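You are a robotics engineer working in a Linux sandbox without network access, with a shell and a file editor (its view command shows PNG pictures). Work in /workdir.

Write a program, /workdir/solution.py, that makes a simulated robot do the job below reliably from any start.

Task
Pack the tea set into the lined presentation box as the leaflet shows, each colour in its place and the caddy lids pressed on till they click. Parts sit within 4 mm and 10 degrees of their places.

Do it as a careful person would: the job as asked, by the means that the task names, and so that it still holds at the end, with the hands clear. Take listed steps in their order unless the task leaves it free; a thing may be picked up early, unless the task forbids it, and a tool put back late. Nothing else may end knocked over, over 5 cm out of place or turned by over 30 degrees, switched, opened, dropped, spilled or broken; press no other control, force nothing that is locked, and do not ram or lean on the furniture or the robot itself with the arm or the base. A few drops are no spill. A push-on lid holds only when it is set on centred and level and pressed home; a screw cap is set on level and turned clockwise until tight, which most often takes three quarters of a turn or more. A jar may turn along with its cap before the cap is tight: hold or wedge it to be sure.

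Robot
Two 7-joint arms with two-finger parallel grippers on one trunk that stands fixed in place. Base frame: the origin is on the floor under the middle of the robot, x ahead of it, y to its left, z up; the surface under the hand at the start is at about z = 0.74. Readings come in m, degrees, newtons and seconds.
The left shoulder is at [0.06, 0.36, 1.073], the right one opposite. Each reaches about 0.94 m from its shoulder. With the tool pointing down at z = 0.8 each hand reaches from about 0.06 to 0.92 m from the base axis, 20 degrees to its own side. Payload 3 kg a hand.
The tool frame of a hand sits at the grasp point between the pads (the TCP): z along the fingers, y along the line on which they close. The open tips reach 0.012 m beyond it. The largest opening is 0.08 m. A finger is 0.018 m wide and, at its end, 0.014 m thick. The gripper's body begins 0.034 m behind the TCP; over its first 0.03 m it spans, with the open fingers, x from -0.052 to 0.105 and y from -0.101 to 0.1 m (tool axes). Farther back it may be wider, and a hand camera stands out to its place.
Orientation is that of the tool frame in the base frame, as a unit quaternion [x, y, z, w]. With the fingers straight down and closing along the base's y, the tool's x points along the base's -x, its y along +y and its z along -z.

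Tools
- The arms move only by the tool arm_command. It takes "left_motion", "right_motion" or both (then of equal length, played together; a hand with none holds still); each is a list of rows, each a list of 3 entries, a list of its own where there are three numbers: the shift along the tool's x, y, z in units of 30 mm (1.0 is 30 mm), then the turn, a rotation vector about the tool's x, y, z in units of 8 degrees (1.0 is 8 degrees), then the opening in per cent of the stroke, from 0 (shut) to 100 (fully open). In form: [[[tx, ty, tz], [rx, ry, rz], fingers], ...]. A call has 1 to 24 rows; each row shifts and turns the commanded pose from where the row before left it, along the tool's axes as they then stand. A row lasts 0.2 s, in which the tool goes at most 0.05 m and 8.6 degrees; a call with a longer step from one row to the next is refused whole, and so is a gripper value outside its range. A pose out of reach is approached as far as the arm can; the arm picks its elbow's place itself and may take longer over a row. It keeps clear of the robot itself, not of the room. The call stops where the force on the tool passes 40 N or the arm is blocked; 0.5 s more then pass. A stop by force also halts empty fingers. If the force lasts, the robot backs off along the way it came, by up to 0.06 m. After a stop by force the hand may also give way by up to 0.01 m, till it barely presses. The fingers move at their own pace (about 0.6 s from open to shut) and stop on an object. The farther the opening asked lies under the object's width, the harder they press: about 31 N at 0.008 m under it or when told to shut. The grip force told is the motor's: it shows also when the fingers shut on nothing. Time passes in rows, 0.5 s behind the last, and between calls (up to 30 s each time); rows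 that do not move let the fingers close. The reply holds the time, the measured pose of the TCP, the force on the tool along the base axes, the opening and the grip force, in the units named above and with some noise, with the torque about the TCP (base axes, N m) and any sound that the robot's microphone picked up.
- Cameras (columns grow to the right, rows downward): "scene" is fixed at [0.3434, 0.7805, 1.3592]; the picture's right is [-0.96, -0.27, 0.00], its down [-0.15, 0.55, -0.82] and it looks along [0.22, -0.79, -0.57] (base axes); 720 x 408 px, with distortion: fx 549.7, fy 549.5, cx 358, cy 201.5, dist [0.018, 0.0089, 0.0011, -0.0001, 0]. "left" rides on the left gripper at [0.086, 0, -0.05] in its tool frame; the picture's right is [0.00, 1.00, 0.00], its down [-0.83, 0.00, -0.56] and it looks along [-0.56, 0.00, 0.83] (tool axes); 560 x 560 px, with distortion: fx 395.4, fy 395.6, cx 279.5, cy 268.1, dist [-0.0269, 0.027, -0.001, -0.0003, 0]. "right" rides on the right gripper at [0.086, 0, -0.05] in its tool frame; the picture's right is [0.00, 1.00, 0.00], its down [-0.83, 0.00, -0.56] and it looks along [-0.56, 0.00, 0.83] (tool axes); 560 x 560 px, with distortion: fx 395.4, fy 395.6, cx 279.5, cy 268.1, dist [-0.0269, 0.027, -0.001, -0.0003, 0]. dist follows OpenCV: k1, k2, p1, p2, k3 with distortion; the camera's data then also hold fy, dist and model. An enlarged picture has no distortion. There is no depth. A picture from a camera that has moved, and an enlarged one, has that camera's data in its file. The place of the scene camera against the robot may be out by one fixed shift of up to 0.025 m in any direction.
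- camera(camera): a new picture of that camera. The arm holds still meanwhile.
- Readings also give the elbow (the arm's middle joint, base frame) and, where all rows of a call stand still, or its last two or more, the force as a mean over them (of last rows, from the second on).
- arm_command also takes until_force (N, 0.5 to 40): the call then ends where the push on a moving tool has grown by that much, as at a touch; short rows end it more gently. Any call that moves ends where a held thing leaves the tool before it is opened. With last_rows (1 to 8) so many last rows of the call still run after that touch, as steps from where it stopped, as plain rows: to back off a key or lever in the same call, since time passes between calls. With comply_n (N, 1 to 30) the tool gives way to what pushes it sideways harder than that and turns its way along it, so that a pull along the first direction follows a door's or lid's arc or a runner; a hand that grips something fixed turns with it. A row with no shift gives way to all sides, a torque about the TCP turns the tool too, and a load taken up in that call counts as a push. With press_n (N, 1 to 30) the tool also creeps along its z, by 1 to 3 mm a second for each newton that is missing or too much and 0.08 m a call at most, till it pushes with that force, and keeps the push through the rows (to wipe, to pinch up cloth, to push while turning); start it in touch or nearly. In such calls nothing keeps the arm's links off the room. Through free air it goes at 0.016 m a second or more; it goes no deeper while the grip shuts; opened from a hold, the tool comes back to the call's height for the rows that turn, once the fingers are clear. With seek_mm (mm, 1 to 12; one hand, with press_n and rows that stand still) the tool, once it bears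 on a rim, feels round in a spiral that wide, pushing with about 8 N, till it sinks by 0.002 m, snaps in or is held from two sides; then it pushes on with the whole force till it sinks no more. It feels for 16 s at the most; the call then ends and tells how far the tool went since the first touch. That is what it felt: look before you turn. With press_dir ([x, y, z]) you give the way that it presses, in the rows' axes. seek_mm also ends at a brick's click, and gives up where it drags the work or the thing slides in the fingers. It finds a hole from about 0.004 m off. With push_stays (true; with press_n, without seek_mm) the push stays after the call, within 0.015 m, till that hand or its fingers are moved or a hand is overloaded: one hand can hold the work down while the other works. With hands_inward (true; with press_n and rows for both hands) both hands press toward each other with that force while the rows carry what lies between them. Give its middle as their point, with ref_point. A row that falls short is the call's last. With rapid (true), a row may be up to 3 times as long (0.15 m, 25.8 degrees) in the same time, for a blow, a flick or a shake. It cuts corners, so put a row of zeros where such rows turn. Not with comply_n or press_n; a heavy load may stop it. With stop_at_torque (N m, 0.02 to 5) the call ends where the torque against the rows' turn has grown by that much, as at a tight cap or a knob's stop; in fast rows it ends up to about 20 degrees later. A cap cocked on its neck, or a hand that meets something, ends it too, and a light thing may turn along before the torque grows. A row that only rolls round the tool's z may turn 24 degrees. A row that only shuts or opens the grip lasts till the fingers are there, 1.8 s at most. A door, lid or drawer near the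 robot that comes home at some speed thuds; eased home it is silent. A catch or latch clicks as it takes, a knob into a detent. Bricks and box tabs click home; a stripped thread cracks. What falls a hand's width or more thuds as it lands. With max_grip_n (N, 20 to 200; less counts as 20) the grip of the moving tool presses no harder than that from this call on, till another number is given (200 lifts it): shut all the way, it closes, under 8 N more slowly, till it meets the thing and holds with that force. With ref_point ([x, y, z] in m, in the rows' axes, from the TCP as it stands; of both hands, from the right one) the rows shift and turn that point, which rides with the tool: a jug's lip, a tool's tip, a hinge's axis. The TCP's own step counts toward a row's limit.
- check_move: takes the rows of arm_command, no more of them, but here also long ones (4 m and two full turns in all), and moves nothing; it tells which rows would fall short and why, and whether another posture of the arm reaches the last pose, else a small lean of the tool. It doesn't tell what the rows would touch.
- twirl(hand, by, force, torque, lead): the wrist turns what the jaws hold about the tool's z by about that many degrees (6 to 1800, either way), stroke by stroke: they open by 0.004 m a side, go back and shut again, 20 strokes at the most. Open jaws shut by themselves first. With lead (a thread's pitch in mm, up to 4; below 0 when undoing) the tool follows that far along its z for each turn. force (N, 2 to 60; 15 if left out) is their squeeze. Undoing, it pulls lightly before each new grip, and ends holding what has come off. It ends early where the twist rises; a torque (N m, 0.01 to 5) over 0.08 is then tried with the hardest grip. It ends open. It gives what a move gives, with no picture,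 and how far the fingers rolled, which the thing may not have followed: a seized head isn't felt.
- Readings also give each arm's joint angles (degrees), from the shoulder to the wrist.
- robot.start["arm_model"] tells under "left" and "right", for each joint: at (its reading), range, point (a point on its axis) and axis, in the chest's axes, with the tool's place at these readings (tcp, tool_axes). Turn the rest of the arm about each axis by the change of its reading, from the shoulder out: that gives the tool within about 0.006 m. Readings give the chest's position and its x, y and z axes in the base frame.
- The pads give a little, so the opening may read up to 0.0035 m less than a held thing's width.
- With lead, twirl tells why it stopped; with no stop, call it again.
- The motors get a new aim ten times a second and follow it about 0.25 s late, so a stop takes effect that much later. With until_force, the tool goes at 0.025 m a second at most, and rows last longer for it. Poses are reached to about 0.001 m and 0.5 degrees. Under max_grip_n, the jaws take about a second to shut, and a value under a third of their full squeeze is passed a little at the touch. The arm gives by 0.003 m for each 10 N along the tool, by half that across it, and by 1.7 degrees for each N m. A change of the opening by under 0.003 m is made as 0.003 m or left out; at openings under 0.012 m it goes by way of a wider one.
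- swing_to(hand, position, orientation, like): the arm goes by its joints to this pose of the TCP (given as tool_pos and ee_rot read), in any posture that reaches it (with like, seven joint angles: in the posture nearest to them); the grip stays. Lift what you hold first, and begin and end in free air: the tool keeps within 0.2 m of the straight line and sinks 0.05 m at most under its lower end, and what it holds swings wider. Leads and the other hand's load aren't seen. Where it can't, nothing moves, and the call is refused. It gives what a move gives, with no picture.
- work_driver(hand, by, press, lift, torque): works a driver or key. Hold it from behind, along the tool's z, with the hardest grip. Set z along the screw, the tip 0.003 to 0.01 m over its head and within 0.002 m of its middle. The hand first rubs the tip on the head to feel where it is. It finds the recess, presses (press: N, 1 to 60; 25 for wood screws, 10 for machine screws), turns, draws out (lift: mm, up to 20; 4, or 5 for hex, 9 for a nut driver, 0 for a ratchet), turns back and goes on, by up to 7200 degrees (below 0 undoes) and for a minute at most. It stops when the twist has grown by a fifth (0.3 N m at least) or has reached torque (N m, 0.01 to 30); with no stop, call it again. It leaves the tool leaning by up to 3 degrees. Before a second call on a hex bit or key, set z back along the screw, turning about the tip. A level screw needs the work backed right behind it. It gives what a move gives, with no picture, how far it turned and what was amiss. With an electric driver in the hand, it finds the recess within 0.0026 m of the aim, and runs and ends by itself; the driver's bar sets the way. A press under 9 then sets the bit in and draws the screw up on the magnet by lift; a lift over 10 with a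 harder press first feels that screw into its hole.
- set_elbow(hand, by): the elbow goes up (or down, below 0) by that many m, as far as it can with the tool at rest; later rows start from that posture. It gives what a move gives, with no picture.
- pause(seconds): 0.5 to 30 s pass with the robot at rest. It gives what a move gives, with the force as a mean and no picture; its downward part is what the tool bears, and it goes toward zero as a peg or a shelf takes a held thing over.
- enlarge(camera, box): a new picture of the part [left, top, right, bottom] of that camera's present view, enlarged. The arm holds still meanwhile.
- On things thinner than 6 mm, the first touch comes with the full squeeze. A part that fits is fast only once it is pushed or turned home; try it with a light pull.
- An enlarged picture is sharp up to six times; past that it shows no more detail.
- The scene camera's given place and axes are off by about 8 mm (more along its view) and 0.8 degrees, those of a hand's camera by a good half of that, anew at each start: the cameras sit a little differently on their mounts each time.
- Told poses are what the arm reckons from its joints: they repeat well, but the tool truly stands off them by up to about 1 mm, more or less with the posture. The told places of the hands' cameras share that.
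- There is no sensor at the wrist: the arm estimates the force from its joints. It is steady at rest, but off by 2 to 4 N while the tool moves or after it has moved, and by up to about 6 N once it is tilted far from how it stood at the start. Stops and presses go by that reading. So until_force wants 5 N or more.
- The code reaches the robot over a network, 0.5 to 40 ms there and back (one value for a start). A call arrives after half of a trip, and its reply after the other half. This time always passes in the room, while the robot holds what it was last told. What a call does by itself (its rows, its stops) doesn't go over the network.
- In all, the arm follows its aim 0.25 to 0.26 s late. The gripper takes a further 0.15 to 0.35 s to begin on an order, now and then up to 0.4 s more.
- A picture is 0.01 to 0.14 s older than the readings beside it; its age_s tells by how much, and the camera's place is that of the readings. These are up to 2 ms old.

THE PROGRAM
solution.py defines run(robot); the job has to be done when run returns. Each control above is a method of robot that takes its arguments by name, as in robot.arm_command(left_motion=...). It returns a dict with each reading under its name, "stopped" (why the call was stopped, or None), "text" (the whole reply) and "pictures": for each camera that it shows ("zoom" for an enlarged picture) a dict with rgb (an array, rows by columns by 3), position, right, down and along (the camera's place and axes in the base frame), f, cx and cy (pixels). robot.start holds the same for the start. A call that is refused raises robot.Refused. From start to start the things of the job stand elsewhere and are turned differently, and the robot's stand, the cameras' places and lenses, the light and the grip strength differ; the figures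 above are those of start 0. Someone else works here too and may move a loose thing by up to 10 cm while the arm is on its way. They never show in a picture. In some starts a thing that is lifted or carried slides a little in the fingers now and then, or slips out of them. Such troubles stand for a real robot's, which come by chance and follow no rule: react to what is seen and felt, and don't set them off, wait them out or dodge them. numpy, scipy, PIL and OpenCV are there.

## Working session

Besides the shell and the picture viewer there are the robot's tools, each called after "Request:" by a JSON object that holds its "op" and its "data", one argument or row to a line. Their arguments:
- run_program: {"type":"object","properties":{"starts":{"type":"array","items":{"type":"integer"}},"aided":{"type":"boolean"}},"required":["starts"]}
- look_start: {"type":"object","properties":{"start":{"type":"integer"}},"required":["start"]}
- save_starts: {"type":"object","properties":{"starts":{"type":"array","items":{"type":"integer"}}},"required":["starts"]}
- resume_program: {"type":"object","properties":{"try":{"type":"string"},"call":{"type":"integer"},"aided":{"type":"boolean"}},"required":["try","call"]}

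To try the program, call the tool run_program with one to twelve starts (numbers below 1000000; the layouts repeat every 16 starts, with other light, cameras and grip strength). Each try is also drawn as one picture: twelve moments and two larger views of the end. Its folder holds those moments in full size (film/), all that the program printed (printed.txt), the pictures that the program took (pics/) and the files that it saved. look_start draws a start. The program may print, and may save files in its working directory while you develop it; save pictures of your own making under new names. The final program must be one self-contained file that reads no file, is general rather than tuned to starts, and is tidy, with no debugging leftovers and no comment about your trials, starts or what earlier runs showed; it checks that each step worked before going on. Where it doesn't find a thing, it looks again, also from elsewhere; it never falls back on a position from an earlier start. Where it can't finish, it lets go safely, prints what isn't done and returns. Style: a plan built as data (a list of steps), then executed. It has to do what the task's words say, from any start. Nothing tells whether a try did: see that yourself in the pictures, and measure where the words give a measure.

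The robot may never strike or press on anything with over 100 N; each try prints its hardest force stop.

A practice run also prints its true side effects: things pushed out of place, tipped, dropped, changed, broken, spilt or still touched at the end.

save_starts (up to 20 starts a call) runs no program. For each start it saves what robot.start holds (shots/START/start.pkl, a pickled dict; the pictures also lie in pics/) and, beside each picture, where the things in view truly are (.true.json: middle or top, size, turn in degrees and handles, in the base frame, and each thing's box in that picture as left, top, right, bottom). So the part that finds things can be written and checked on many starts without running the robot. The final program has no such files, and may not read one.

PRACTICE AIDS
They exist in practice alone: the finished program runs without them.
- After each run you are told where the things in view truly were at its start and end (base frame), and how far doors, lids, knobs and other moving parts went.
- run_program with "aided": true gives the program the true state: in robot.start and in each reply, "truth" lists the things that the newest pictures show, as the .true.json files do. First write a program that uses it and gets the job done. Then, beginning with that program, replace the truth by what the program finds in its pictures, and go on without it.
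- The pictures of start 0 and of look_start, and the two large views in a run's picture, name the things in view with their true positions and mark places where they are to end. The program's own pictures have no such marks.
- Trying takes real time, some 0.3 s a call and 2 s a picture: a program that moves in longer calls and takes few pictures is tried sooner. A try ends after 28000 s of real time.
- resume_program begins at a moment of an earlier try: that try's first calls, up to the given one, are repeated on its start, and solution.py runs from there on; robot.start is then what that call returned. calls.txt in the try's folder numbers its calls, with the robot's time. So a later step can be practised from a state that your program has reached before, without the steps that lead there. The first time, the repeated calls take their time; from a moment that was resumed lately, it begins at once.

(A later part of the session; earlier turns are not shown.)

View /workdir/dev/a.png

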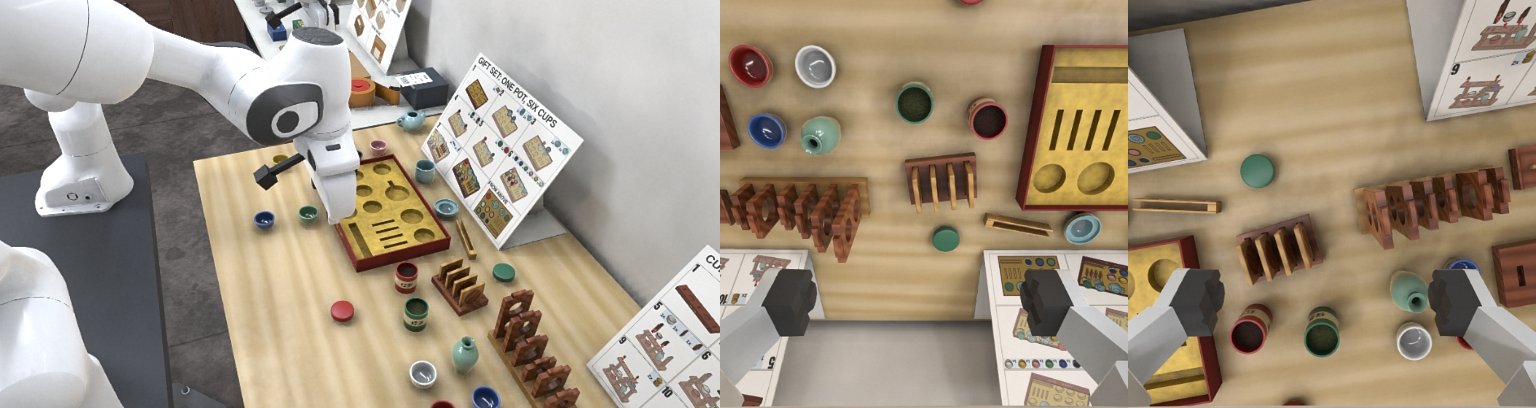

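```bash
cd /workdir; wc -l src/*; cat src/00_head.py src/10_shapes.py src/15_set.py
```

```text
  139 src/00_head.py
  199 src/10_shapes.py
  179 src/15_set.py
  278 src/20_vision.py
  328 src/30_scene.py
  130 src/40_reach.py
  191 src/50_planner.py
  126 src/60_hand.py
  314 src/70_job.py
 1884 total
"""Packs the tea set into its lined presentation box, step by step as the leaflet shows."""

import contextlib
import copy
import itertools
from collections import namedtuple

import cv2
import numpy as np
from scipy.ndimage import gaussian_filter1d
from scipy.optimize import linear_sum_assignment
from scipy.spatial import cKDTree
from scipy.spatial.transform import Rotation

MM = 0.001
UP = np.array([0.0, 0.0, 1.0])
DOWN = np.diag([-1.0, 1.0, -1.0])       # the tool with its fingers down, closing along the base's y

# The gripper's body, its camera and the wrist, as boxes (lowest corner, highest corner) in the tool's frame
HAND_BOXES = np.array([
    [[-20, -101, -107], [20, 101, -34]], [[-32, -55, -107], [32, 55, -70]], [[-52, -17, -77], [-20, 17, -40]],
    [[73, -14, -80], [110, 14, -42]], [[20, -6, -100], [80, 6, -70]], [[-70, -70, -280], [70, 70, -107]]]) * MM


# ---------------------------------------------------------------------------
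# Geometry: poses are 4 x 4 matrices, angles are in degrees
# ---------------------------------------------------------------------------

def unit(vectors):
    return vectors / np.maximum(np.linalg.norm(vectors, axis=-1, keepdims=True), 1e-12)


def dot(a, b):
    return (a * b).sum(-1)


def wrap(angle):
    return (angle + 180) % 360 - 180


def frame(rotation, position):
    rotation, position = np.asarray(rotation, float), np.asarray(position, float)
    pose = np.zeros(np.broadcast_shapes(rotation.shape[:-2], position.shape[:-1]) + (4, 4))
    pose[..., :3, :3], pose[..., :3, 3], pose[..., 3, 3] = rotation, position, 1
    return pose


def turn_matrix(vectors):
    """Rotation matrices of rotation vectors that are given in degrees."""
    vectors = np.asarray(vectors, float)
    return Rotation.from_rotvec(np.radians(vectors.reshape(-1, 3))).as_matrix().reshape(vectors.shape + (3,))


def level(x, y, z, yaw=0.0):
    return frame(turn_matrix(np.multiply.outer(yaw, UP)), [x, y, z])


def inverse(pose):
    back = np.swapaxes(pose[..., :3, :3], -1, -2)
    return frame(back, -(back @ pose[..., :3, 3:])[..., 0])


def apply(pose, points):
    return points @ pose[:3, :3].T + pose[:3, 3]


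def twisted(pose, twist, pivot):
    """The pose shifted by twist[:3] and turned about the pivot by twist[3:] (radians)."""
    turn = Rotation.from_rotvec(twist[3:]).as_matrix()
    return frame(turn, pivot + twist[:3] - turn @ pivot) @ pose


def raised(pose, height):
    return frame(np.eye(3), np.multiply.outer(height, UP)) @ pose


def yaw_of(pose):
    return np.degrees(np.arctan2(pose[..., 1, 0], pose[..., 0, 0]))


def lean_of(pose):
    return np.degrees(np.arccos(np.clip(pose[..., 2, 2], -1, 1)))


def attitude(angles):
    """The tool's rotation for (yaw, pitch, roll); a positive pitch swings the fingers away from the camera."""
    yaw, pitch, roll = np.moveaxis(np.asarray(angles, float), -1, 0)
    return turn_matrix(np.multiply.outer(yaw, UP)) @ turn_matrix(np.stack([roll, -pitch, 0 * yaw], -1)) @ DOWN


def angles_of(rotation):
    """The inverse of attitude(), with the yaw between -180 and 180."""
    turn = rotation @ DOWN
    yaw = np.degrees(np.arctan2(turn[..., 1, 0] - turn[..., 0, 1], turn[..., 0, 0] + turn[..., 1, 1]))
    swing = turn_matrix(np.multiply.outer(-yaw, UP)) @ turn
    swing = np.degrees(Rotation.from_matrix(swing.reshape(-1, 3, 3)).as_rotvec()).reshape(yaw.shape + (3,))
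    return np.stack([yaw, -swing[..., 1], swing[..., 0]], -1)


def corners(box, margin=0.0):
    """The eight corners of a box that is given as (lowest corner, highest corner)."""
    return np.array(list(itertools.product(*zip(box[0] - margin, box[1] + margin))))


def finger_boxes(width):
    """Both fingers at this opening, as boxes in the tool's frame."""
    one = np.array([[[-9, 0, -8], [9, 14.5, 12]], [[-10, 1, -15], [10, 20, -8]], [[-11, 6, -34], [11, 27, -15]]]) * MM
    one[:, :, 1] += width / 2
    other = one.copy()
    other[:, :, 1] = -one[:, ::-1, 1]
    return np.vstack([one, other])


def gaps(points, tools, boxes, limit):
    """For each tool pose, the least gap between the points and boxes that ride with it, up to a limit."""
    def within(columns, low, high):
        return columns[:, ((columns > low[:, None]) & (columns < high[:, None])).all(0)]

    least = np.full(len(tools), limit)
    if not len(tools):
        return least
    back, boxes = tools[:, :3, :3].transpose(0, 2, 1), np.asarray(boxes)
    halves, middles = (boxes[:, 1] - boxes[:, 0]) / 2, boxes.mean(1) @ back + tools[:, None, :3, 3]
    extents = (halves + limit) @ np.abs(back)
    lows, highs = (middles - extents).min(0), (middles + extents).max(0)
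    nearby = within(np.ascontiguousarray(points.T), lows.min(0), highs.max(0))
    for k, half in enumerate(halves):
        near = within(nearby, lows[k], highs[k])
        for first in range(0, near.shape[1], 1000):
            local = back @ near[:, first:first + 1000] - back @ middles[:, k, :, None]
            least = np.minimum(least, (np.abs(local) - half[:, None]).max(1).min(1))
    return least


def crowding(gap):
    """The price of working with so small a gap."""
    return np.interp(gap / MM, [1.5, 2.5, 4, 7], [5, 2.2, 0.7, 0], left=np.inf)


# ---------------------------------------------------------------------------
# Shapes: outline(eye) gives the edges that a camera sees, plan those that are searched for from above,
# and skin the points that the hand has to keep off. A shape's origin is the middle of its foot.
# ---------------------------------------------------------------------------

def ring(radius, height, count, centre=(0, 0)):
    """Points and tangents round a level circle."""
    angle = np.arange(count) * 2 * np.pi / count
    cos, sin = np.cos(angle), np.sin(angle)
    return np.c_[centre[0] + radius * cos, centre[1] + radius * sin, np.full(count, height)], np.c_[-sin, cos, 0 * cos]


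def loop(points):
    """Points and tangents round a closed curve."""
    return points, unit(np.roll(points, -1, 0) - np.roll(points, 1, 0))


def line(start, end, spacing):
    """Points and tangents along a straight edge, short of its ends."""
    start, end = np.array(start, float), np.array(end, float)
    count = max(3, round(np.linalg.norm(end - start) / spacing))
    return start + np.outer((np.arange(count) + 1) / (count + 1), end - start), np.tile(unit(end - start), (count, 1))


def oblong(x, y, length, width, height, spacing):
    ends = [(x + i * length / 2, y + j * width / 2, height) for i, j in ((-1, -1), (1, -1), (1, 1), (-1, 1))]
    return joined(line(ends[k - 1], ends[k], spacing) for k in range(4))


def joined(curves):
    return tuple(np.vstack(column) for column in zip(*curves))


def sifted(curve, keep):
    return curve[0][keep], curve[1][keep]


def resampled(path, spacing):
    """A polyline's own points, and more between them so that no gap is wider than the spacing."""
    pieces = [np.linspace(a, b, int(np.linalg.norm(b - a) / spacing) + 1, endpoint=False)
              for a, b in zip(path, path[1:])]
    return np.vstack(pieces + [path[-1]])


def block_skin(low, high, spacing=4 * MM):
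    """Points on the top and sides of a block."""
    axes = [np.linspace(a, b, int((b - a) / spacing) + 2) for a, b in zip(low, high)]
    grid = np.stack(np.meshgrid(*axes), -1).reshape(-1, 3)
    return grid[(grid[:, :2] == low[:2]).any(1) | (grid == high).any(1)]


class Round:
    """A turned part, in mm: its outer profile as (radius, height), and as `mouth` a height and the radii that show
    there from above. It may have sharp circles (radius, height[, x]), rounded brims of which only the near side
    shows, tubes that stand out from it (x, height, radius), and a beak that juts out from its top along x."""

    def __init__(self, profile, mouth, circles=(), brims=(), tubes=(), beak=0.0):
        self.profile = resampled(np.array(profile) * MM, 3 * MM)
        self.height, self.beak = self.profile[:, 1].max(), beak * MM
        self.rings = np.vstack([self.flared(ring(r, z, 72)[0]) for r, z in np.array(profile) * MM])
        self.circles = [ring(r * MM, z * MM, int(14 + 1.4 * r), (sum(x) * MM, 0)) for r, z, *x in circles]
        self.openings = np.array([circle for circle in circles if len(circle) == 2]).reshape(-1, 2) * MM
        self.brims = [loop(self.flared(ring(r * MM, z * MM, 60)[0])) for r, z in brims]
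        self.tubes = [np.insert(resampled(np.array(tube) * MM, 2.5 * MM), 1, 0, axis=1) for tube in tubes]
        self.plan = joined(ring(r * MM, mouth[0] * MM, 60) for r in mouth[1:])
        widest = np.maximum.accumulate(self.profile[::-1, 0])[::-1]
        skin = [self.flared(ring(r, z, int(r / (0.6 * MM)) + 1)[0]) for r, z in zip(widest, self.profile[:, 1])]
        skin += [tube[:, :3] + tube[:, 3:] * way for tube in self.tubes for way in np.vstack([np.eye(3), -np.eye(3)])]
        self.skin = np.vstack(skin + [ring(0.4 * widest[-1], self.height, 6)[0]])
        self.span = np.hypot(self.skin[:, 0], self.skin[:, 1]).max()

    def flared(self, points):
        bulge = np.exp(-(np.arctan2(points[:, 1], points[:, 0]) / 0.23) ** 2) * (points[:, 2] > self.height - 3 * MM)
        return points + self.beak * bulge[:, None] * unit(points * [1, 1, 0])

    def inside(self, points):
        """How far points lie within the outer profile."""
        radius = np.interp(points[..., 2], *self.profile.T[::-1], left=0, right=0)
        return radius - np.hypot(points[..., 0], points[..., 1])

    def outline(self, eye):
        curves = [self.silhouette(eye)] + [self.tube_sides(tube, eye) for tube in self.tubes]
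        if eye[2] > self.height:
            curves += [sifted(circle, self.shows_through(circle[0], eye)) for circle in self.circles]
            curves += [sifted(brim, dot(unit(brim[0] * [1, 1, 0]), unit(eye - brim[0])) > 0.05) for brim in self.brims]
        curve = joined(curves)
        for tube in self.tubes:
            rays, balls = unit(eye - curve[0])[:, None], tube[:, :3] - curve[0][:, None]
            covers = (np.linalg.norm(np.cross(balls, rays), axis=2) < 0.85 * tube[:, 3]) & (dot(balls, rays) > 3 * MM)
            curve = sifted(curve, ~covers.any(1))
        return curve

    def shows_through(self, points, eye):
        """Whether each point is seen through all the openings above it."""
        share = (self.openings[:, 1] - points[:, 2:]) / (eye[2] - points[:, 2:])
        passing = np.linalg.norm(points[:, None, :2] + share[..., None] * (eye - points)[:, None, :2], axis=2)
        return ((passing < self.openings[:, 0] - 0.5 * MM) | (share < 1e-6)).all(1)

    def silhouette(self, eye):
        ahead = unit(self.height / 2 * UP - eye)
        right = unit(np.cross(ahead, [0.1, 0.9, 0.4]))
        rays = self.rings - eye
        flat = rays @ np.c_[right, np.cross(ahead, right)] / (rays @ ahead)[:, None]
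        hull = cv2.convexHull(flat.astype(np.float32), returnPoints=False)[:, 0]
        hull = np.r_[hull, hull[0]]
        arc = np.r_[0, np.linalg.norm(np.diff(flat[hull], axis=0), axis=1).cumsum()]
        marks = (np.arange(72) + 0.5) * arc[-1] / 72
        after = np.searchsorted(arc, marks)
        start, end = self.rings[hull[after - 1]], self.rings[hull[after]]
        points = start + (end - start) * ((marks - arc[after - 1]) / (arc[after] - arc[after - 1]))[:, None]
        real = (np.abs(self.inside(points)) < 0.25 * MM) | (np.linalg.norm(end - start, axis=1) < 4 * MM)
        return sifted((points, unit(end - start)), real)

    def tube_sides(self, tube, eye):
        along = unit(np.gradient(tube[:, :3], axis=0))
        side = tube[:, 3:] * unit(np.cross(along, eye - tube[:, :3]))
        points, along = np.vstack([tube[:, :3] + side, tube[:, :3] - side]), np.vstack([along, along])
        sight = points[:, None] + unit(eye - points)[:, None] * np.arange(0, 80, 4)[:, None] * MM
        return sifted((points, along), (self.inside(sight) < 0).all(1))


class Angular:
    """A block (length, width, height) with rounded edges. It may have a channel (length, width) in its top that is
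    open toward x, or a disc of some radius inlaid in each of its faces across x. All in mm."""

    def __init__(self, size, rounding=0.0, channel=(0, 0), disc=0):
        half, self.rounding = np.array(size) * [0.5, 0.5, 1] * MM, rounding * MM
        low, high = half * [-1, -1, 0], half
        self.height, self.span, self.skin = high[2], np.hypot(*high[:2]), block_skin(low, high)
        self.edges, self.inlays = [], []
        core, (length, width) = corners((low, high), -self.rounding), np.array(channel) * MM
        for a, b in itertools.combinations(core, 2):
            if (a != b).sum() == 1 and not (length and (np.minimum(a, b) == core[-1])[::2].all()):
                faces = np.diag(np.where(a == core[-1], 1.0, -1.0))[a == b]
                self.edges.append((faces, *line(a, b, min(3 * MM, np.linalg.norm(b - a) / 6))))
        if length:
            ends = [(high[0] - x * length, y * width / 2, high[2]) for x, y in ((0, 1), (1, 1), (1, -1), (0, -1))]
            self.inlays += [(UP, *line(a, b, min(3 * MM, np.abs(np.subtract(a, b)).max() / 6)))
                            for a, b in zip(ends, ends[1:])]
        self.plan = joined([oblong(0, 0, *np.array(size) * MM, 3 * MM)] + [inlay[1:] for inlay in self.inlays])
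        for side in (-1, 1) if disc else ():
            points = ring(disc * MM, side * high[0], 40)[0][:, ::-1] + high[2] / 2 * UP
            self.inlays.append((np.array([side, 0, 0]), *loop(points)))

    def outline(self, eye):
        curves = [(points, along) for face, points, along in self.inlays if face @ unit(eye - points[0]) > 0.15]
        for faces, points, along in self.edges:
            ray, out = unit(eye - points[0]), faces.sum(0)
            if (faces @ ray).max() > 0.03:
                side = unit(np.cross(along[0], ray))
                side = unit(out) if (faces @ ray).min() > 0.03 else side * np.sign(side @ out)
                curves.append((points + self.rounding * side, along))
        return joined(curves)


class Case:
    """The presentation box. Its x runs along the long side and its y toward the back."""
    LINING, FLOOR = 24 * MM, 10 * MM
    HOLES = [(-131, 64, 23.9), (-28, 64, 30.4), (62, 64, 26.9), (131, 64, 23.9)] + [
        (x, y, 23.1) for y in (-12, -74) for x in (-128, -64, 0)]
    SLOTS = [(x, -8, 8.45, 55.9) for x in (62, 87, 112, 137)] + [(98, -78, 118, 18.9)]

    def __init__(self):
        self.half, self.height, self.span = np.array([168, 111]) * MM, 38 * MM, 202 * MM
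        self.plan = joined([ring(r * MM, self.LINING, 36, (x * MM, y * MM)) for x, y, r in self.HOLES]
                           + [oblong(*np.array(slot) * MM, self.LINING, 5 * MM) for slot in self.SLOTS])
        walls = block_skin(np.r_[-self.half, 0], np.r_[self.half, self.height])
        walls = walls[(np.abs(walls[:, :2]) == self.half).any(1)]
        inner = walls[walls[:, 2] > self.LINING] * np.r_[1 - 3 * MM / self.half, 1]
        lining = block_skin(np.r_[-self.half, self.LINING], np.r_[self.half, self.LINING], 6 * MM)
        self.skin = np.vstack([walls, inner, np.unique(lining, axis=0)])
        self.inlay = joined([self.plan, oblong(0, 0, *(2 * self.half - 6 * MM), self.LINING, 6 * MM)])
        self.brim = oblong(0, 0, *(2 * self.half), 37.6 * MM, 8 * MM)

    def outline(self, eye):
        points = self.inlay[0]
        at_wall = points + (eye - points) * (self.height - self.LINING) / (eye[2] - self.LINING)
        clear = (np.abs(at_wall[:, :2]) < self.half - 4 * MM).all(1)
        beyond = (np.cross(self.brim[1], UP) * unit(eye - self.brim[0])).sum(1) < -0.05
        return joined([sifted(self.inlay, clear), sifted(self.brim, beyond)])


class Board:
    """The leaflet on its stand. Its origin is the middle of its lower edge and it leans back along x."""

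    def __init__(self):
        foot, rise = np.array([0, 210, 5]) * MM, 300 * MM * turn_matrix([0, 28, 0])[:, 2]
        ends = [foot * [1, -1, 1], foot, foot + rise, foot * [1, -1, 1] + rise]
        self.height, self.span = ends[2][2], 0.3
        self.edges = joined(line(ends[k - 1], ends[k], 12 * MM) for k in range(4))
        self.plan = line(ends[0], ends[1], 3 * MM)
        face = np.linspace(np.linspace(ends[0], ends[1], 61), np.linspace(ends[3], ends[2], 61), 61).reshape(-1, 3)
        sides = [face[np.abs(face[:, 1]) == 210 * MM] * [1, 1, share] for share in np.linspace(0.03, 0.95, 14)]
        self.skin = np.vstack([face, *sides])

    def outline(self, eye):
        return self.edges


# ---------------------------------------------------------------------------
# The tea set: what each part looks like, where it may be held, and where it belongs
# ---------------------------------------------------------------------------

# shape:  its geometry;  paint: points that show its colour
# marks:  (points, weights for red, green and blue) that answer most when the part's turn is guessed right
# grasps: the ways to hold it, cheapest first;  turns: the turns at which it looks the same, or None if it is round
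Kind = namedtuple("Kind", "shape paint marks grasps turns", defaults=(None, (), (), (0,)))

# tools: tool poses in the part's frame, each with its price;  holds: the part's pose in the tool's frame once gripped
# plays: how much wider than the part the fingers may open;  rough grasps only serve to fetch a part nearer
Grasps = namedtuple("Grasps", "prices tools holds width plays rough")

PITCHES = (0, 7, -7, 14, -14, 21, -21, -27, -33, -38)
WIDEST = 80


def pinches(width, plays, lows, yaws, spots=(0,), rolls=(0,), price=0.0, pitches=PITCHES, short=0, aside=0, skew=0):
    """Grasps across a width at spots along the part's x, with the pads reaching down to each (height, price).

    The tool may stop short of the spot. It may also stand aside or close at a skew; the pads then push the part home.
    """
    x, yaw, roll = np.array(list(itertools.product(spots, yaws, rolls)), float).T
    plays = np.unique(np.minimum(np.array(plays) + 2 * abs(aside) + abs(skew), WIDEST - width))[::-1]
    price = price + np.abs(x) / 30 + np.abs(roll) / 8 + abs(aside) / 6 + abs(skew) / 10

    def tools(low, pitch, heading, aside):
        rotation = attitude(np.c_[heading, np.full(len(x), pitch), roll])
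        height = low + np.abs(rotation[:, 2]) @ [9, -width / 2, 12]
        return frame(rotation, (np.c_[x, 0 * x, height] + level(0, 0, 0, heading)[:, :3, :2] @ [short, aside]) * MM)

    return [Grasps(price + low_price + abs(pitch) / 12, tools(low, pitch, yaw + skew, aside),
                   inverse(tools(low, pitch, yaw, 0)), width * MM, plays * MM, bool(short or any(rolls)))
            for (low, low_price), pitch in itertools.product(lows, pitches)]


def stretches(width, plays, lows, yaws, short=11, asides=(0, 12, -12), skews=(0,), **more):
    """Grasps with the very tips of the fingers and the hand laid far over, for parts at the end of the arm's reach."""
    return [grasps for aside, skew in itertools.product(asides, skews) for grasps in pinches(
        width, plays, [(low, k) for k, low in enumerate(lows)], yaws, price=3, pitches=(-27, -32, -36, -40, -45),
        short=short, aside=aside, skew=skew, **more)]


def off_axis(angle):
    """The tool's yaws at which the fingers close at least this far from a handle or spout."""
    return ANY_YAW[np.abs(ANY_YAW % 180 - 90) >= angle]


def wall_pinches(radius, height):
    """Grasps of a vessel's wall, with one finger inside it; as they shut, the fingers draw it toward the hand."""
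    yaw, side = np.array(list(itertools.product(ANY_YAW, (1, -1)))).T

    def tools(pitch, roll, reach):
        rotation = attitude(np.c_[yaw, np.full(len(yaw), pitch), roll * side])
        inner_pad = rotation[..., 1] * reach * side[:, None] + 7 * rotation[..., 2]
        return frame(rotation, ((height - 4.5) * UP - inner_pad) * MM)

    return [Grasps(np.full(len(yaw), 6 + abs(pitch) / 12 + roll / 8), tools(pitch, roll, opening / 2 + 9),
                   inverse(tools(pitch, 0, radius)), 5 * MM, np.array([opening - 5]) * MM, True)
            for pitch in (0, -14, -21, -24, -27, -33) for roll, opening in ((0, WIDEST), (6, WIDEST), (12, 48))]


def clear_of(shape, grasps):
    """The grasps, priced by how near the hand comes to the part itself."""
    prices = grasps.prices + crowding(gaps(shape.skin, inverse(grasps.holds), HAND_BOXES, 7 * MM))
    if grasps.rough:
        prices += crowding(gaps(shape.skin, grasps.tools, finger_boxes(grasps.width + grasps.plays[-1]), 4 * MM))
    keep = np.isfinite(prices)
    return grasps._replace(prices=prices[keep], tools=grasps.tools[keep], holds=grasps.holds[keep])


def kind(shape, paint, grasps, marks=(), turns=None, wall=None):
    grasps = [clear_of(shape, option) for option in grasps] + (wall_pinches(wall, shape.height / MM) if wall else [])
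    return Kind(shape, np.vstack([curve[0] for curve in paint]) * MM,
                [(np.array(points, float) * MM, np.array(weights, float)) for points, weights in marks],
                sorted((option for option in grasps if len(option.prices)), key=lambda option: option.prices.min()), turns)


ALL_ROUND = np.arange(0, 360, 10)
ANY_YAW = np.arange(0, 360, 4)
VENT_IN_VIEW = np.arange(50, 320, 10)
CELADON = (-1, 0.3, 0.7)

BOX = Kind(Case())
LEAFLET = Kind(Board())
RACK = Kind(Angular((104, 70, 16)))
CUP = kind(Round([(13, 0), (13.3, 2.5), (18.5, 5.5), (21.4, 11), (22.4, 17), (22.8, 23), (23.8, 24.7), (24.2, 25.8),
                  (23.6, 27.2), (22.3, 27.7)], mouth=(26, 24, 20.2), brims=[(20.2, 26), (24.1, 25.7)]),
           [ring(22, 27.3, 16), ring(18, 20, 16)],
           pinches(48, (18, 10, 5), [(16, 0), (18, 0.4), (20.5, 1.5)], ALL_ROUND)
           + stretches(48, (18, 10), (13,), ANY_YAW), wall=21.5)
CADDY = kind(Round([(22.3, 0), (23, 0.7), (23, 49.6), (22.6, 50)], mouth=(50, 23, 20.3), circles=[(20.3, 50)]),
             [ring(21.6, 50, 24)],
             pinches(46, (18, 10, 5), [(30, 0), (37, 1)], ALL_ROUND) + stretches(46, (18, 10), (29,), ANY_YAW),
             wall=21)
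CADDY_LID = kind(Round([(19, 0), (19, 5.9), (23.1, 6), (23.1, 15.6), (22.7, 16.6), (21.7, 17), (0, 17.1)],
                       mouth=(15, 23.1)),
                 [ring(14, 17, 16)],
                 pinches(46.2, (18, 10, 5), [(8.5, 0)], ALL_ROUND) + stretches(46.2, (18, 10), (4,), ANY_YAW, short=9))
LID_PUSHES = pinches(0, (12,), [(17, 0)], ALL_ROUND)
PITCHER = kind(Round([(21, 0), (24.4, 3), (25.7, 8), (26.2, 15), (25.8, 22), (25, 30), (24.3, 38), (24.4, 44),
                      (25.1, 47), (25.1, 47.7)], mouth=(48, 25, 22.1), brims=[(22.1, 47.7), (25.1, 47.4)], beak=3.3),
               [ring(23.5, 48, 24)],
               pinches(50, (18, 10, 6), [(27.5, 0), (33, 0.5), (39, 1.5)], off_axis(28))
               + stretches(50, (22,), (22,), ANY_YAW, asides=(0, 10, -10)),
               marks=[([(27, y, 47.7) for y in (-1.5, 0, 1.5)], CELADON),
                      ([(23.5, y, 47.7) for y in (-1, 1)], (0, 0, -0.5))], turns=(0,), wall=23)
STRAINER = kind(Round([(12.5, 0), (20, 12.6), (29, 12.7), (29, 20)], mouth=(19, 29, 27, 17.7),
                      circles=[(26.9, 20), (17.9, 14.5), (11.5, 3.3)], brims=[(29, 20)]),
                [ring(21, 14.5, 16), ring(28, 20, 16)],
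                pinches(58, (16, 10, 5), [(5, 0), (9, 0.3), (12.5, 1)], ALL_ROUND)
                + stretches(58, (16, 10), (5,), ANY_YAW, asides=(0, 7, -7)))
POT_LID = kind(Round([(13.6, 0), (13.6, 6), (17.3, 6.1), (17.7, 7.2), (16.2, 8.9), (10, 12), (3.2, 13.5), (3, 17),
                      (4.5, 19.5), (5, 21.5), (4.5, 24.5), (2.5, 26.5), (0, 27)], mouth=(7.5, 17.6),
                     circles=[(1.7, 12, 8.7)], brims=[(17.6, 7.5)], tubes=[[(0, 18, 3.5), (0, 22, 5)]]),
               [ring(13, 11, 16)], pinches(10.5, (16, 8), [(15.5, 0), (17.5, 1)], VENT_IN_VIEW)
               + pinches(10.5, (16, 8), [(15.5, 0), (17.5, 1)], np.setdiff1d(ALL_ROUND, VENT_IN_VIEW), price=1.5)
               + stretches(10.5, (16, 8), (15,), ANY_YAW, short=5),
               marks=[(ring(0.7, 12, 5, (8.7, 0))[0], (0, -0.5, -0.5))], turns=(0,))
HANDLE = [(-27, 39.3, 5.8), (-32, 41.6, 5.4), (-38, 42.3, 5), (-43.4, 39.8, 4.5), (-46.4, 34.4, 4.1), (-46.8, 28.5, 3.8),
          (-45.3, 23.2, 3.9), (-41.9, 19, 4.2), (-37.4, 15.7, 4.4), (-30, 13.5, 4.8)]
SPOUT = [(28.5, 26, 10), (30.3, 38, 7.8), (33.8, 46.5, 4.4)]
TEAPOT = kind(Round([(20, 0), (21, 2.5), (27, 7), (30, 13), (31.5, 19), (31.8, 25), (31, 31), (28.9, 37), (25.7, 42),
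                     (21.5, 45.5), (19.3, 47.9), (18.6, 48.7)], mouth=(47, 19.5, 15),
                    circles=[(15.1, 46.7), (18.2, 48.7)], tubes=[HANDLE, SPOUT]),
              [ring(24, 43, 16)],
              pinches(63.2, (16, 10, 5), [(16.5, 0), (19.5, 0.7)], off_axis(28))
              + stretches(63.2, (18,), (14, 20), off_axis(22), asides=(0, 2, -2), rolls=range(-10, 11, 5)),
              marks=[([(x, 0, z) for x, z, _ in HANDLE[2:8]], CELADON)], turns=(0,))
COASTER = kind(Angular((7, 54, 54), rounding=1.8, disc=20), [line((0, -26, 54), (0, 26, 54), 3)],
               pinches(7, (10, 3.6), [(40, 0), (45, 1)], (90, 270))
               + pinches(54, (16, 8), [(38, 0)], (0, 180), price=4), turns=(0, 180))
SCOOP = kind(Angular((114, 16, 19.5), rounding=0.6, channel=(102, 10.3)),
             [line((-55, y, 19.5), (55, y, 19.5), 5) for y in (-6.5, 6.5)],
             pinches(16, (14, 6), [(11, 0), (14, 1)], (0, 180), range(-48, 49, 16))
             + pinches(16, (22, 12), [(8, 0), (11, 0.3), (14, 1)], (0, 180), range(-51, 52, 17), range(-20, 21, 4), 1.5)
             + stretches(16, (20,), (4, 10.5), (0, 180), 9, (0,), range(-63, 64, 21), spots=range(-48, 49, 12),
                         rolls=range(-12, 13, 6)),
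             marks=[([(x, 0, 19.5) for x in (-55, -52, -49, -47)], (1, 0, -0.5))], turns=(0,))

# Colours as tint() gives them.
GLAZE, BAMBOO = (0.0, -0.31, -0.41), (-0.13, 0.09, 0.19)
PARTS = {
    "pitcher": (PITCHER, GLAZE), "teapot": (TEAPOT, GLAZE), "strainer": (STRAINER, GLAZE), "pot lid": (POT_LID, GLAZE),
    "red caddy": (CADDY, (-0.48, 0.46, 0.07)), "green caddy": (CADDY, (-0.46, -0.35, -0.24)),
    "red lid": (CADDY_LID, (-0.5, 0.69, 0.13)), "green lid": (CADDY_LID, (-0.47, -0.51, -0.32)),
    "white cup": (CUP, (0.21, -0.12, -0.3)), "yellow cup": (CUP, (-0.09, 0.03, 0.36)),
    "pink cup": (CUP, (0.02, 0.16, -0.17)), "green cup": (CUP, (-0.27, -0.35, -0.23)),
    "blue cup": (CUP, (-0.43, -0.28, -0.71)), "black cup": (CUP, (-0.74, -0.08, -0.29)),
    "scoop": (SCOOP, BAMBOO), **{f"coaster {number}": (COASTER, BAMBOO) for number in (1, 2, 3, 4)},
}

# A part goes onto its base with its foot at seat = (x, y, z in mm, turn). It first can touch the base `entry` mm above
# that, and may be let go `slack` mm above it. Steps of one stage may be taken in any order.
Step = namedtuple("Step", "stage part base seat entry slack click", defaults=(14, 0, False))

PLAN = [
    Step(1, "pitcher", "box", (62, 64, 10, -90)),
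    Step(1, "teapot", "box", (-28, 64, 10, 0)),
    Step(2, "strainer", "pitcher", (0, 0, 35, 0), entry=12.7),
    Step(2, "pot lid", "teapot", (0, 0, 40.5, 0), entry=8.5),
    Step(3, "red caddy", "box", (-131, 64, 10, 0)),
    Step(3, "green caddy", "box", (131, 64, 10, 0)),
    Step(4, "red lid", "red caddy", (0, 0, 44, 0), entry=6, click=True),
    Step(4, "green lid", "green caddy", (0, 0, 44, 0), entry=6, click=True),
    Step(5, "green cup", "box", (-128, -74, 10, 0), slack=2),
    Step(5, "white cup", "box", (-128, -12, 10, 0), slack=2),
    Step(5, "yellow cup", "box", (-64, -12, 10, 0), slack=2),
    Step(5, "blue cup", "box", (-64, -74, 10, 0), slack=2),
    Step(5, "pink cup", "box", (0, -12, 10, 0), slack=2),
    Step(5, "black cup", "box", (0, -74, 10, 0), slack=2),
    Step(6, "scoop", "box", (98, -78, 10, 0), slack=4.5),
    Step(6, "coaster 1", "box", (62, -8, 10, 0)),
    Step(6, "coaster 2", "box", (87, -8, 10, 0)),
    Step(6, "coaster 3", "box", (112, -8, 10, 0)),
    Step(6, "coaster 4", "box", (137, -8, 10, 0)),
]
```

```bash
cd /workdir; cat src/20_vision.py
```

```text
# ---------------------------------------------------------------------------
# Pictures
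# ---------------------------------------------------------------------------

OPPONENT = np.array([[1 / 3, 1 / 3, 1 / 3], [1, -1, 0], [0.5, 0.5, -1]]).T


class View:
    """One picture of a hand camera, free of distortion, with the hand's state at that time."""

    def __init__(self, picture, eye, tool, width):
        self.eye, self.tool, self.width = eye, tool, width
        self.lens = np.array([[picture["f"], 0, picture["cx"] - 0.5],
                              [0, picture.get("fy", picture["f"]), picture["cy"] - 0.5], [0, 0, 1]])
        self.size = picture["rgb"].shape[1::-1]
        grid = cv2.initUndistortRectifyMap(self.lens, np.array(picture.get("dist", [0.0] * 5), float),
                                           None, self.lens, self.size, cv2.CV_32FC1)
        smooth = cv2.GaussianBlur(picture["rgb"].astype(np.float32), (0, 0), 0.7)
        self.image = cv2.remap(smooth, *grid, cv2.INTER_CUBIC, borderMode=cv2.BORDER_REPLICATE).clip(0, 255)
        axes = np.array([picture["right"], picture["down"], picture["along"]], float).T
        self.told = frame(Rotation.from_matrix(axes).as_matrix(), picture["position"])
        self.place()

    def place(self):
        """Apply the camera's mounting correction and blank out the fingers."""
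        self.pose = self.told @ self.eye.mount
        self.origin = self.pose[:3, 3]
        self.matrix = self.lens @ inverse(self.pose)[:3]
        self.open = np.zeros(self.size[::-1], np.uint8)
        self.open[4:-4, 4:-4] = 1
        for box in finger_boxes(self.width):
            self.blank(apply(self.tool, corners(box, self.eye.slack)))

    def copy(self):
        twin = copy.copy(self)
        twin.open = self.open.copy()
        return twin

    def blank(self, points):
        """Ignore the part of the picture that these points' hull covers."""
        points = points[(points - self.origin) @ self.pose[:3, 2] > 0.01]
        if len(points):
            cv2.fillConvexPoly(self.open, cv2.convexHull(self.project(points).round().astype(np.int32)), 0)

    def covers(self, pose, span):
        """Whether anything within the span of a pose may be in the picture."""
        depth = (pose[:3, 3] - self.origin) @ self.pose[:3, 2]
        return depth > 0.02 and np.abs(self.project(pose[:3, 3]) / self.size - 0.5).max() < 0.5 + span / depth

    def project(self, points):
        q = points @ self.matrix[:, :3].T + self.matrix[:, 3]
        return q[..., :2] / np.maximum(q[..., 2:], 1e-4)

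    def shows(self, pixels):
        u, v = (np.clip(pixels[..., k], 0, self.size[k] - 1).round().astype(int) for k in (0, 1))
        return self.open[v, u] > 0

    def sample(self, pixels):
        grid = pixels.astype(np.float32).reshape(len(pixels), -1, 2)
        values = cv2.remap(self.image, grid, None, cv2.INTER_LINEAR, borderMode=cv2.BORDER_REPLICATE)
        return values.reshape(*pixels.shape[:-1], 3)

    def flatten(self, chart, height):
        """The picture laid onto a level plane, and where on it the picture is of use."""
        plane = np.array([[0, chart.cell, chart.low[0]], [chart.cell, 0, chart.low[1]], [0, 0, height], [0, 0, 1]])
        warp, size = self.matrix @ plane, chart.shape[::-1]
        flat = cv2.warpPerspective(self.image, warp, size, flags=cv2.INTER_LINEAR | cv2.WARP_INVERSE_MAP)
        seen = cv2.warpPerspective(self.open, warp, size, flags=cv2.INTER_NEAREST | cv2.WARP_INVERSE_MAP)
        rows, columns = np.ogrid[:size[1], :size[0]]
        ahead = warp[2, 0] * columns + warp[2, 1] * rows + warp[2, 2] > 0.03
        return flat, (cv2.erode(seen, np.ones((3, 3))) > 0) & ahead


class Eye:
    """What is known of one hand camera: how it sits on its mount, and how it renders the table."""

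    def __init__(self):
        self.mount = np.eye(4)
        self.slack = 8 * MM
        self.wood = None


class Chart:
    """A grid over a part of the table; rows run along x, columns along y."""

    def __init__(self, low, high, cell):
        self.low, self.cell = np.array(low, float), cell
        self.shape = tuple(int(n) + 1 for n in (np.array(high) - self.low) / cell)

    def places(self, rows, columns):
        return self.low + self.cell * np.stack([rows, columns], -1)


class Edges:
    """How strongly a picture changes across a predicted outline, on either side of it."""
    STEP = 0.5

    def __init__(self, view, points, tangents, reach):
        pixels = view.project(points)
        along = unit(view.project(points + 1e-4 * tangents) - pixels)
        across = along[:, ::-1] * [1, -1]
        keep = view.shows(pixels) & view.shows(pixels + 3 * across) & view.shows(pixels - 3 * across)
        self.view, self.points, self.pixels, self.across = view, points[keep], pixels[keep], across[keep]
        self.middle = int(reach / self.STEP)
        self.offsets = np.arange(-self.middle, self.middle + 1) * self.STEP
        self.strength = np.zeros((0, len(self.offsets)))
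        if keep.any():
            steps = np.arange(-self.middle - 1, self.middle + 2) * self.STEP
            line = self.pixels[:, None] + steps[:, None] * self.across[:, None]
            colours = sum(view.sample(line + k * along[keep, None]) for k in (-1.2, 0, 1.2)) / 3
            self.strength = np.linalg.norm(colours[:, 2:] - colours[:, :-2], axis=2)
            self.strength /= colours.mean((1, 2))[:, None] + 60

    def slopes(self, twists, pivot):
        """Pixels across the outline for a unit of each twist about the pivot."""
        shifts = twists[:, None, :3] + np.cross(twists[:, None, 3:], self.points - pivot)
        return ((self.view.project(self.points + 1e-5 * shifts) - self.pixels) * self.across).sum(2).T / 1e-5

    def support(self, offsets, blur):
        """Total evidence of an edge for each column of trial offsets, which may be out by the blur."""
        index = (offsets / self.STEP + self.middle).round().clip(0, 2 * self.middle).astype(int)
        evidence = self.strength / (self.strength + 0.03 + 0.5 * self.strength.max(1, keepdims=True, initial=0))
        return np.take_along_axis(gaussian_filter1d(evidence, blur / self.STEP), index, 1).sum(0)

    def nearest(self, spread):
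        """Offset of the likeliest edge at each point, and the trust in it."""
        g = self.strength
        peak = np.zeros_like(g)
        peak[:, 1:-1] = g[:, 1:-1] * (g[:, 1:-1] >= g[:, :-2]) * (g[:, 1:-1] > g[:, 2:])
        best = (peak * np.exp(-0.5 * (self.offsets / spread) ** 2)).argmax(1).clip(1, g.shape[1] - 2)
        rows = np.arange(len(g))
        before, at, after = g[rows, best - 1], g[rows, best], g[rows, best + 1]
        fine = np.clip(0.5 * (before - after) / np.minimum(before - 2 * at + after, -1e-9), -1, 1)
        found = peak[rows, best] ** 2
        return self.offsets[best] + self.STEP * fine, found / (found + 0.022 ** 2)


def outlines(shape, pose, views, reach, floor):
    """The edge evidence round a shape's outline in each view that shows some of it."""
    found = []
    for view in views:
        if not view.covers(pose, shape.span):
            continue
        points, tangents = shape.outline(apply(inverse(pose), view.origin))
        points, tangents = apply(pose, points), tangents @ pose[:3, :3].T
        above = points[:, 2] > floor
        pixels = reach * view.lens[0, 0] / np.linalg.norm(view.origin - pose[:3, 3])
        edges = Edges(view, points[above], tangents[above], 4 + min(pixels, 60))
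        if len(edges.points) >= 8:
            edges.share = len(edges.points) / above.sum()
            found.append(edges)
    return found


Match = namedtuple("Match", "pose score seen")


def fit(shape, pose, views, freedom, pivot=None, floor=0.0):
    """Move a shape till its outline lies on the pictures' edges.

    freedom holds the twists by which the pose may be off, each as large as it is likely to get.
    The match tells which share of the outline found an edge, and how many whole outlines were in view.
    """
    freedom = np.array(freedom, float)
    pivot = pose[:3, 3] if pivot is None else pivot
    reach = np.linalg.norm(freedom[:, :3], axis=1).max() + shape.span * np.linalg.norm(freedom[:, 3:], axis=1).max()
    amounts, span, blur = np.zeros(len(freedom)), 1.0, np.inf
    while blur > 0.6:
        groups = outlines(shape, twisted(pose, amounts @ freedom, pivot), views, 1.2 * span * reach, floor)
        if not groups:
            return Match(pose, 0.0, 0.0)
        slopes = [edges.slopes(freedom, pivot) for edges in groups]
        effect = span * np.sqrt((np.vstack(slopes) ** 2).mean(0))
        counts = np.ceil(np.clip(effect / 0.6, 1, (3000 ** (1 / len(freedom)) - 1) / 2)).astype(int)
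        steps = np.stack(np.meshgrid(*[np.linspace(-span, span, 2 * n + 1) for n in counts])).reshape(len(freedom), -1)
        blur = np.linalg.norm(effect / counts) / 3.5
        support = sum(edges.support(slope @ steps, blur) for edges, slope in zip(groups, slopes))
        trials = amounts[:, None] + steps
        amounts, span = trials[:, (support * (1 - 0.04 * (trials ** 2).sum(0))).argmax()], span / 2
    for spread in (2.0, 1.5, 1.0, None):
        moved = twisted(pose, amounts @ freedom, pivot)
        groups = outlines(shape, moved, views, 0, floor)
        if not groups:
            return Match(pose, 0.0, 0.0)
        offsets, trust = np.hstack([edges.nearest(spread or 1.0) for edges in groups])
        if spread is None:
            return Match(moved, float((trust * np.exp(-(offsets / 1.5) ** 4)).mean()), sum(e.share for e in groups))
        slope = np.vstack([edges.slopes(freedom, pivot) for edges in groups])
        amounts = amounts + robust_step(slope, offsets, trust, 0.5 * spread, amounts)


def robust_step(slope, offsets, trust, scale, amounts):
    """Least squares that discounts outliers and holds the amounts near zero where the edges say little."""
    step = np.zeros(slope.shape[1])
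    for _ in range(5):
        weight = trust / (1 + ((offsets - slope @ step) / scale) ** 2)
        step = np.linalg.solve(slope.T @ (slope * weight[:, None]) + 2 * np.eye(len(step)),
                               slope.T @ (weight * offsets) - 2 * amounts)
    return step


def on_table(shift, turn=0.0):
    """The freedom of a thing that stands on a level surface."""
    twists = [[shift, 0, 0, 0, 0, 0], [0, shift, 0, 0, 0, 0]]
    return twists + [[0, 0, 0, 0, 0, np.radians(turn)]] if turn else twists


def edge_field(views, chart, height):
    """Direction (as a doubled angle) and clearness of the edges on which the views agree at this height."""
    total, weights = np.zeros(chart.shape, np.complex64), np.full(chart.shape, 0.25, np.float32)
    for view in views:
        flat, seen = view.flatten(chart, height)
        flat = np.log(flat + 40)
        gx, gy = cv2.Sobel(flat, -1, 0, 1, scale=1 / 8), cv2.Sobel(flat, -1, 1, 0, scale=1 / 8)
        xx, yy, xy = (cv2.transform(product, np.ones((1, 3))) for product in (gx * gx, gy * gy, gx * gy))
        total += seen * (xx - yy + 2j * xy) / (xx + yy + 0.05 ** 2)
        weights += seen
    return total / weights


def propose(shape, field, chart, foot, count, yaws):
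    """The poses at which the shape's level edges agree best with an edge field."""
    points, tangents = shape.plan
    half = int(np.hypot(points[:, 0], points[:, 1]).max() / chart.cell) + 3
    best, turns = np.full(chart.shape, -1, np.float32), np.zeros(chart.shape)
    parts = np.ascontiguousarray(field.real), np.ascontiguousarray(field.imag)
    for yaw in yaws:
        turn = level(0, 0, 0, yaw)
        rows, columns = (apply(turn, points)[:, :2] / chart.cell).round().astype(int).T + half
        direction = -unit(apply(turn, tangents)[:, :2]).dot([1, 1j]) ** 2
        response = 0
        for part, weights in zip(parts, (direction.real, direction.imag)):
            kernel = np.zeros((2 * half + 1,) * 2, np.float32)
            np.add.at(kernel, (rows, columns), weights / len(weights))
            response = response + cv2.filter2D(part, -1, kernel, borderType=cv2.BORDER_CONSTANT)
        turns[response > best] = yaw
        best = np.maximum(best, response)
    rows, columns = np.nonzero((best == cv2.dilate(best, np.ones((11, 11)))) & (best > 0.1))
    order = np.argsort(-best[rows, columns])[:count]
    return [level(*chart.places(rows[k], columns[k]), foot, turns[rows[k], columns[k]]) for k in order]


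def calibrate(views, box, pose, height_doubt):
    """Find how one camera sits on its mount, and the box's pose, from the box's edges in several views."""
    eye = views[0].eye
    sizes = np.diag([8 * MM] * 3 + [0.02] * 3)
    moves = np.diag([0.02, 0.02, height_doubt, 0, 0, 0.1])[[0, 1, 2, 5]]
    amounts = np.r_[np.r_[eye.mount[:3, 3], Rotation.from_matrix(eye.mount[:3, :3]).as_rotvec()] / np.diag(sizes),
                    np.zeros(4)]
    for spread in (8, 6, 4, 3, 2, 1.5, 1, 1):
        moved, slopes, found = twisted(pose, amounts[6:] @ moves, pose[:3, 3]), [], []
        for edges in outlines(box, moved, views, 3 * spread * MM, 0.0):
            axes = edges.view.pose[:3, :3]
            twists = np.hstack([sizes[:, :3] @ axes.T, sizes[:, 3:] @ axes.T])
            slopes.append(np.hstack([-edges.slopes(twists, edges.view.origin), edges.slopes(moves, moved[:3, 3])]))
            found.append(edges.nearest(spread))
        if not found:
            return Match(pose, 0.0, 0.0)
        offsets, trust = np.hstack(found)
        amounts += robust_step(np.vstack(slopes), offsets, trust, 0.4 * spread, amounts)
        eye.mount, eye.slack = twisted(np.eye(4), amounts[:6] @ sizes, np.zeros(3)), 1.5 * MM
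        for view in views:
            view.place()
    return fit(box, twisted(pose, amounts[6:] @ moves, pose[:3, 3]), views, on_table(MM, 0.3))


def colours(view, points):
    """The colours of those points that the view shows."""
    pixels = view.project(points)
    return view.sample(pixels[:, None])[:, 0][view.shows(pixels)]


def tint(views, points):
    """Median colour at these points against the table's: (brightness, redness, yellowness) as log ratios."""
    seen = np.vstack([(colours(view, points) + 8) / (view.eye.wood + 8) for view in views])
    return np.median(np.log(seen) @ OPPONENT, axis=0) if len(seen) else np.full(3, np.nan)
```

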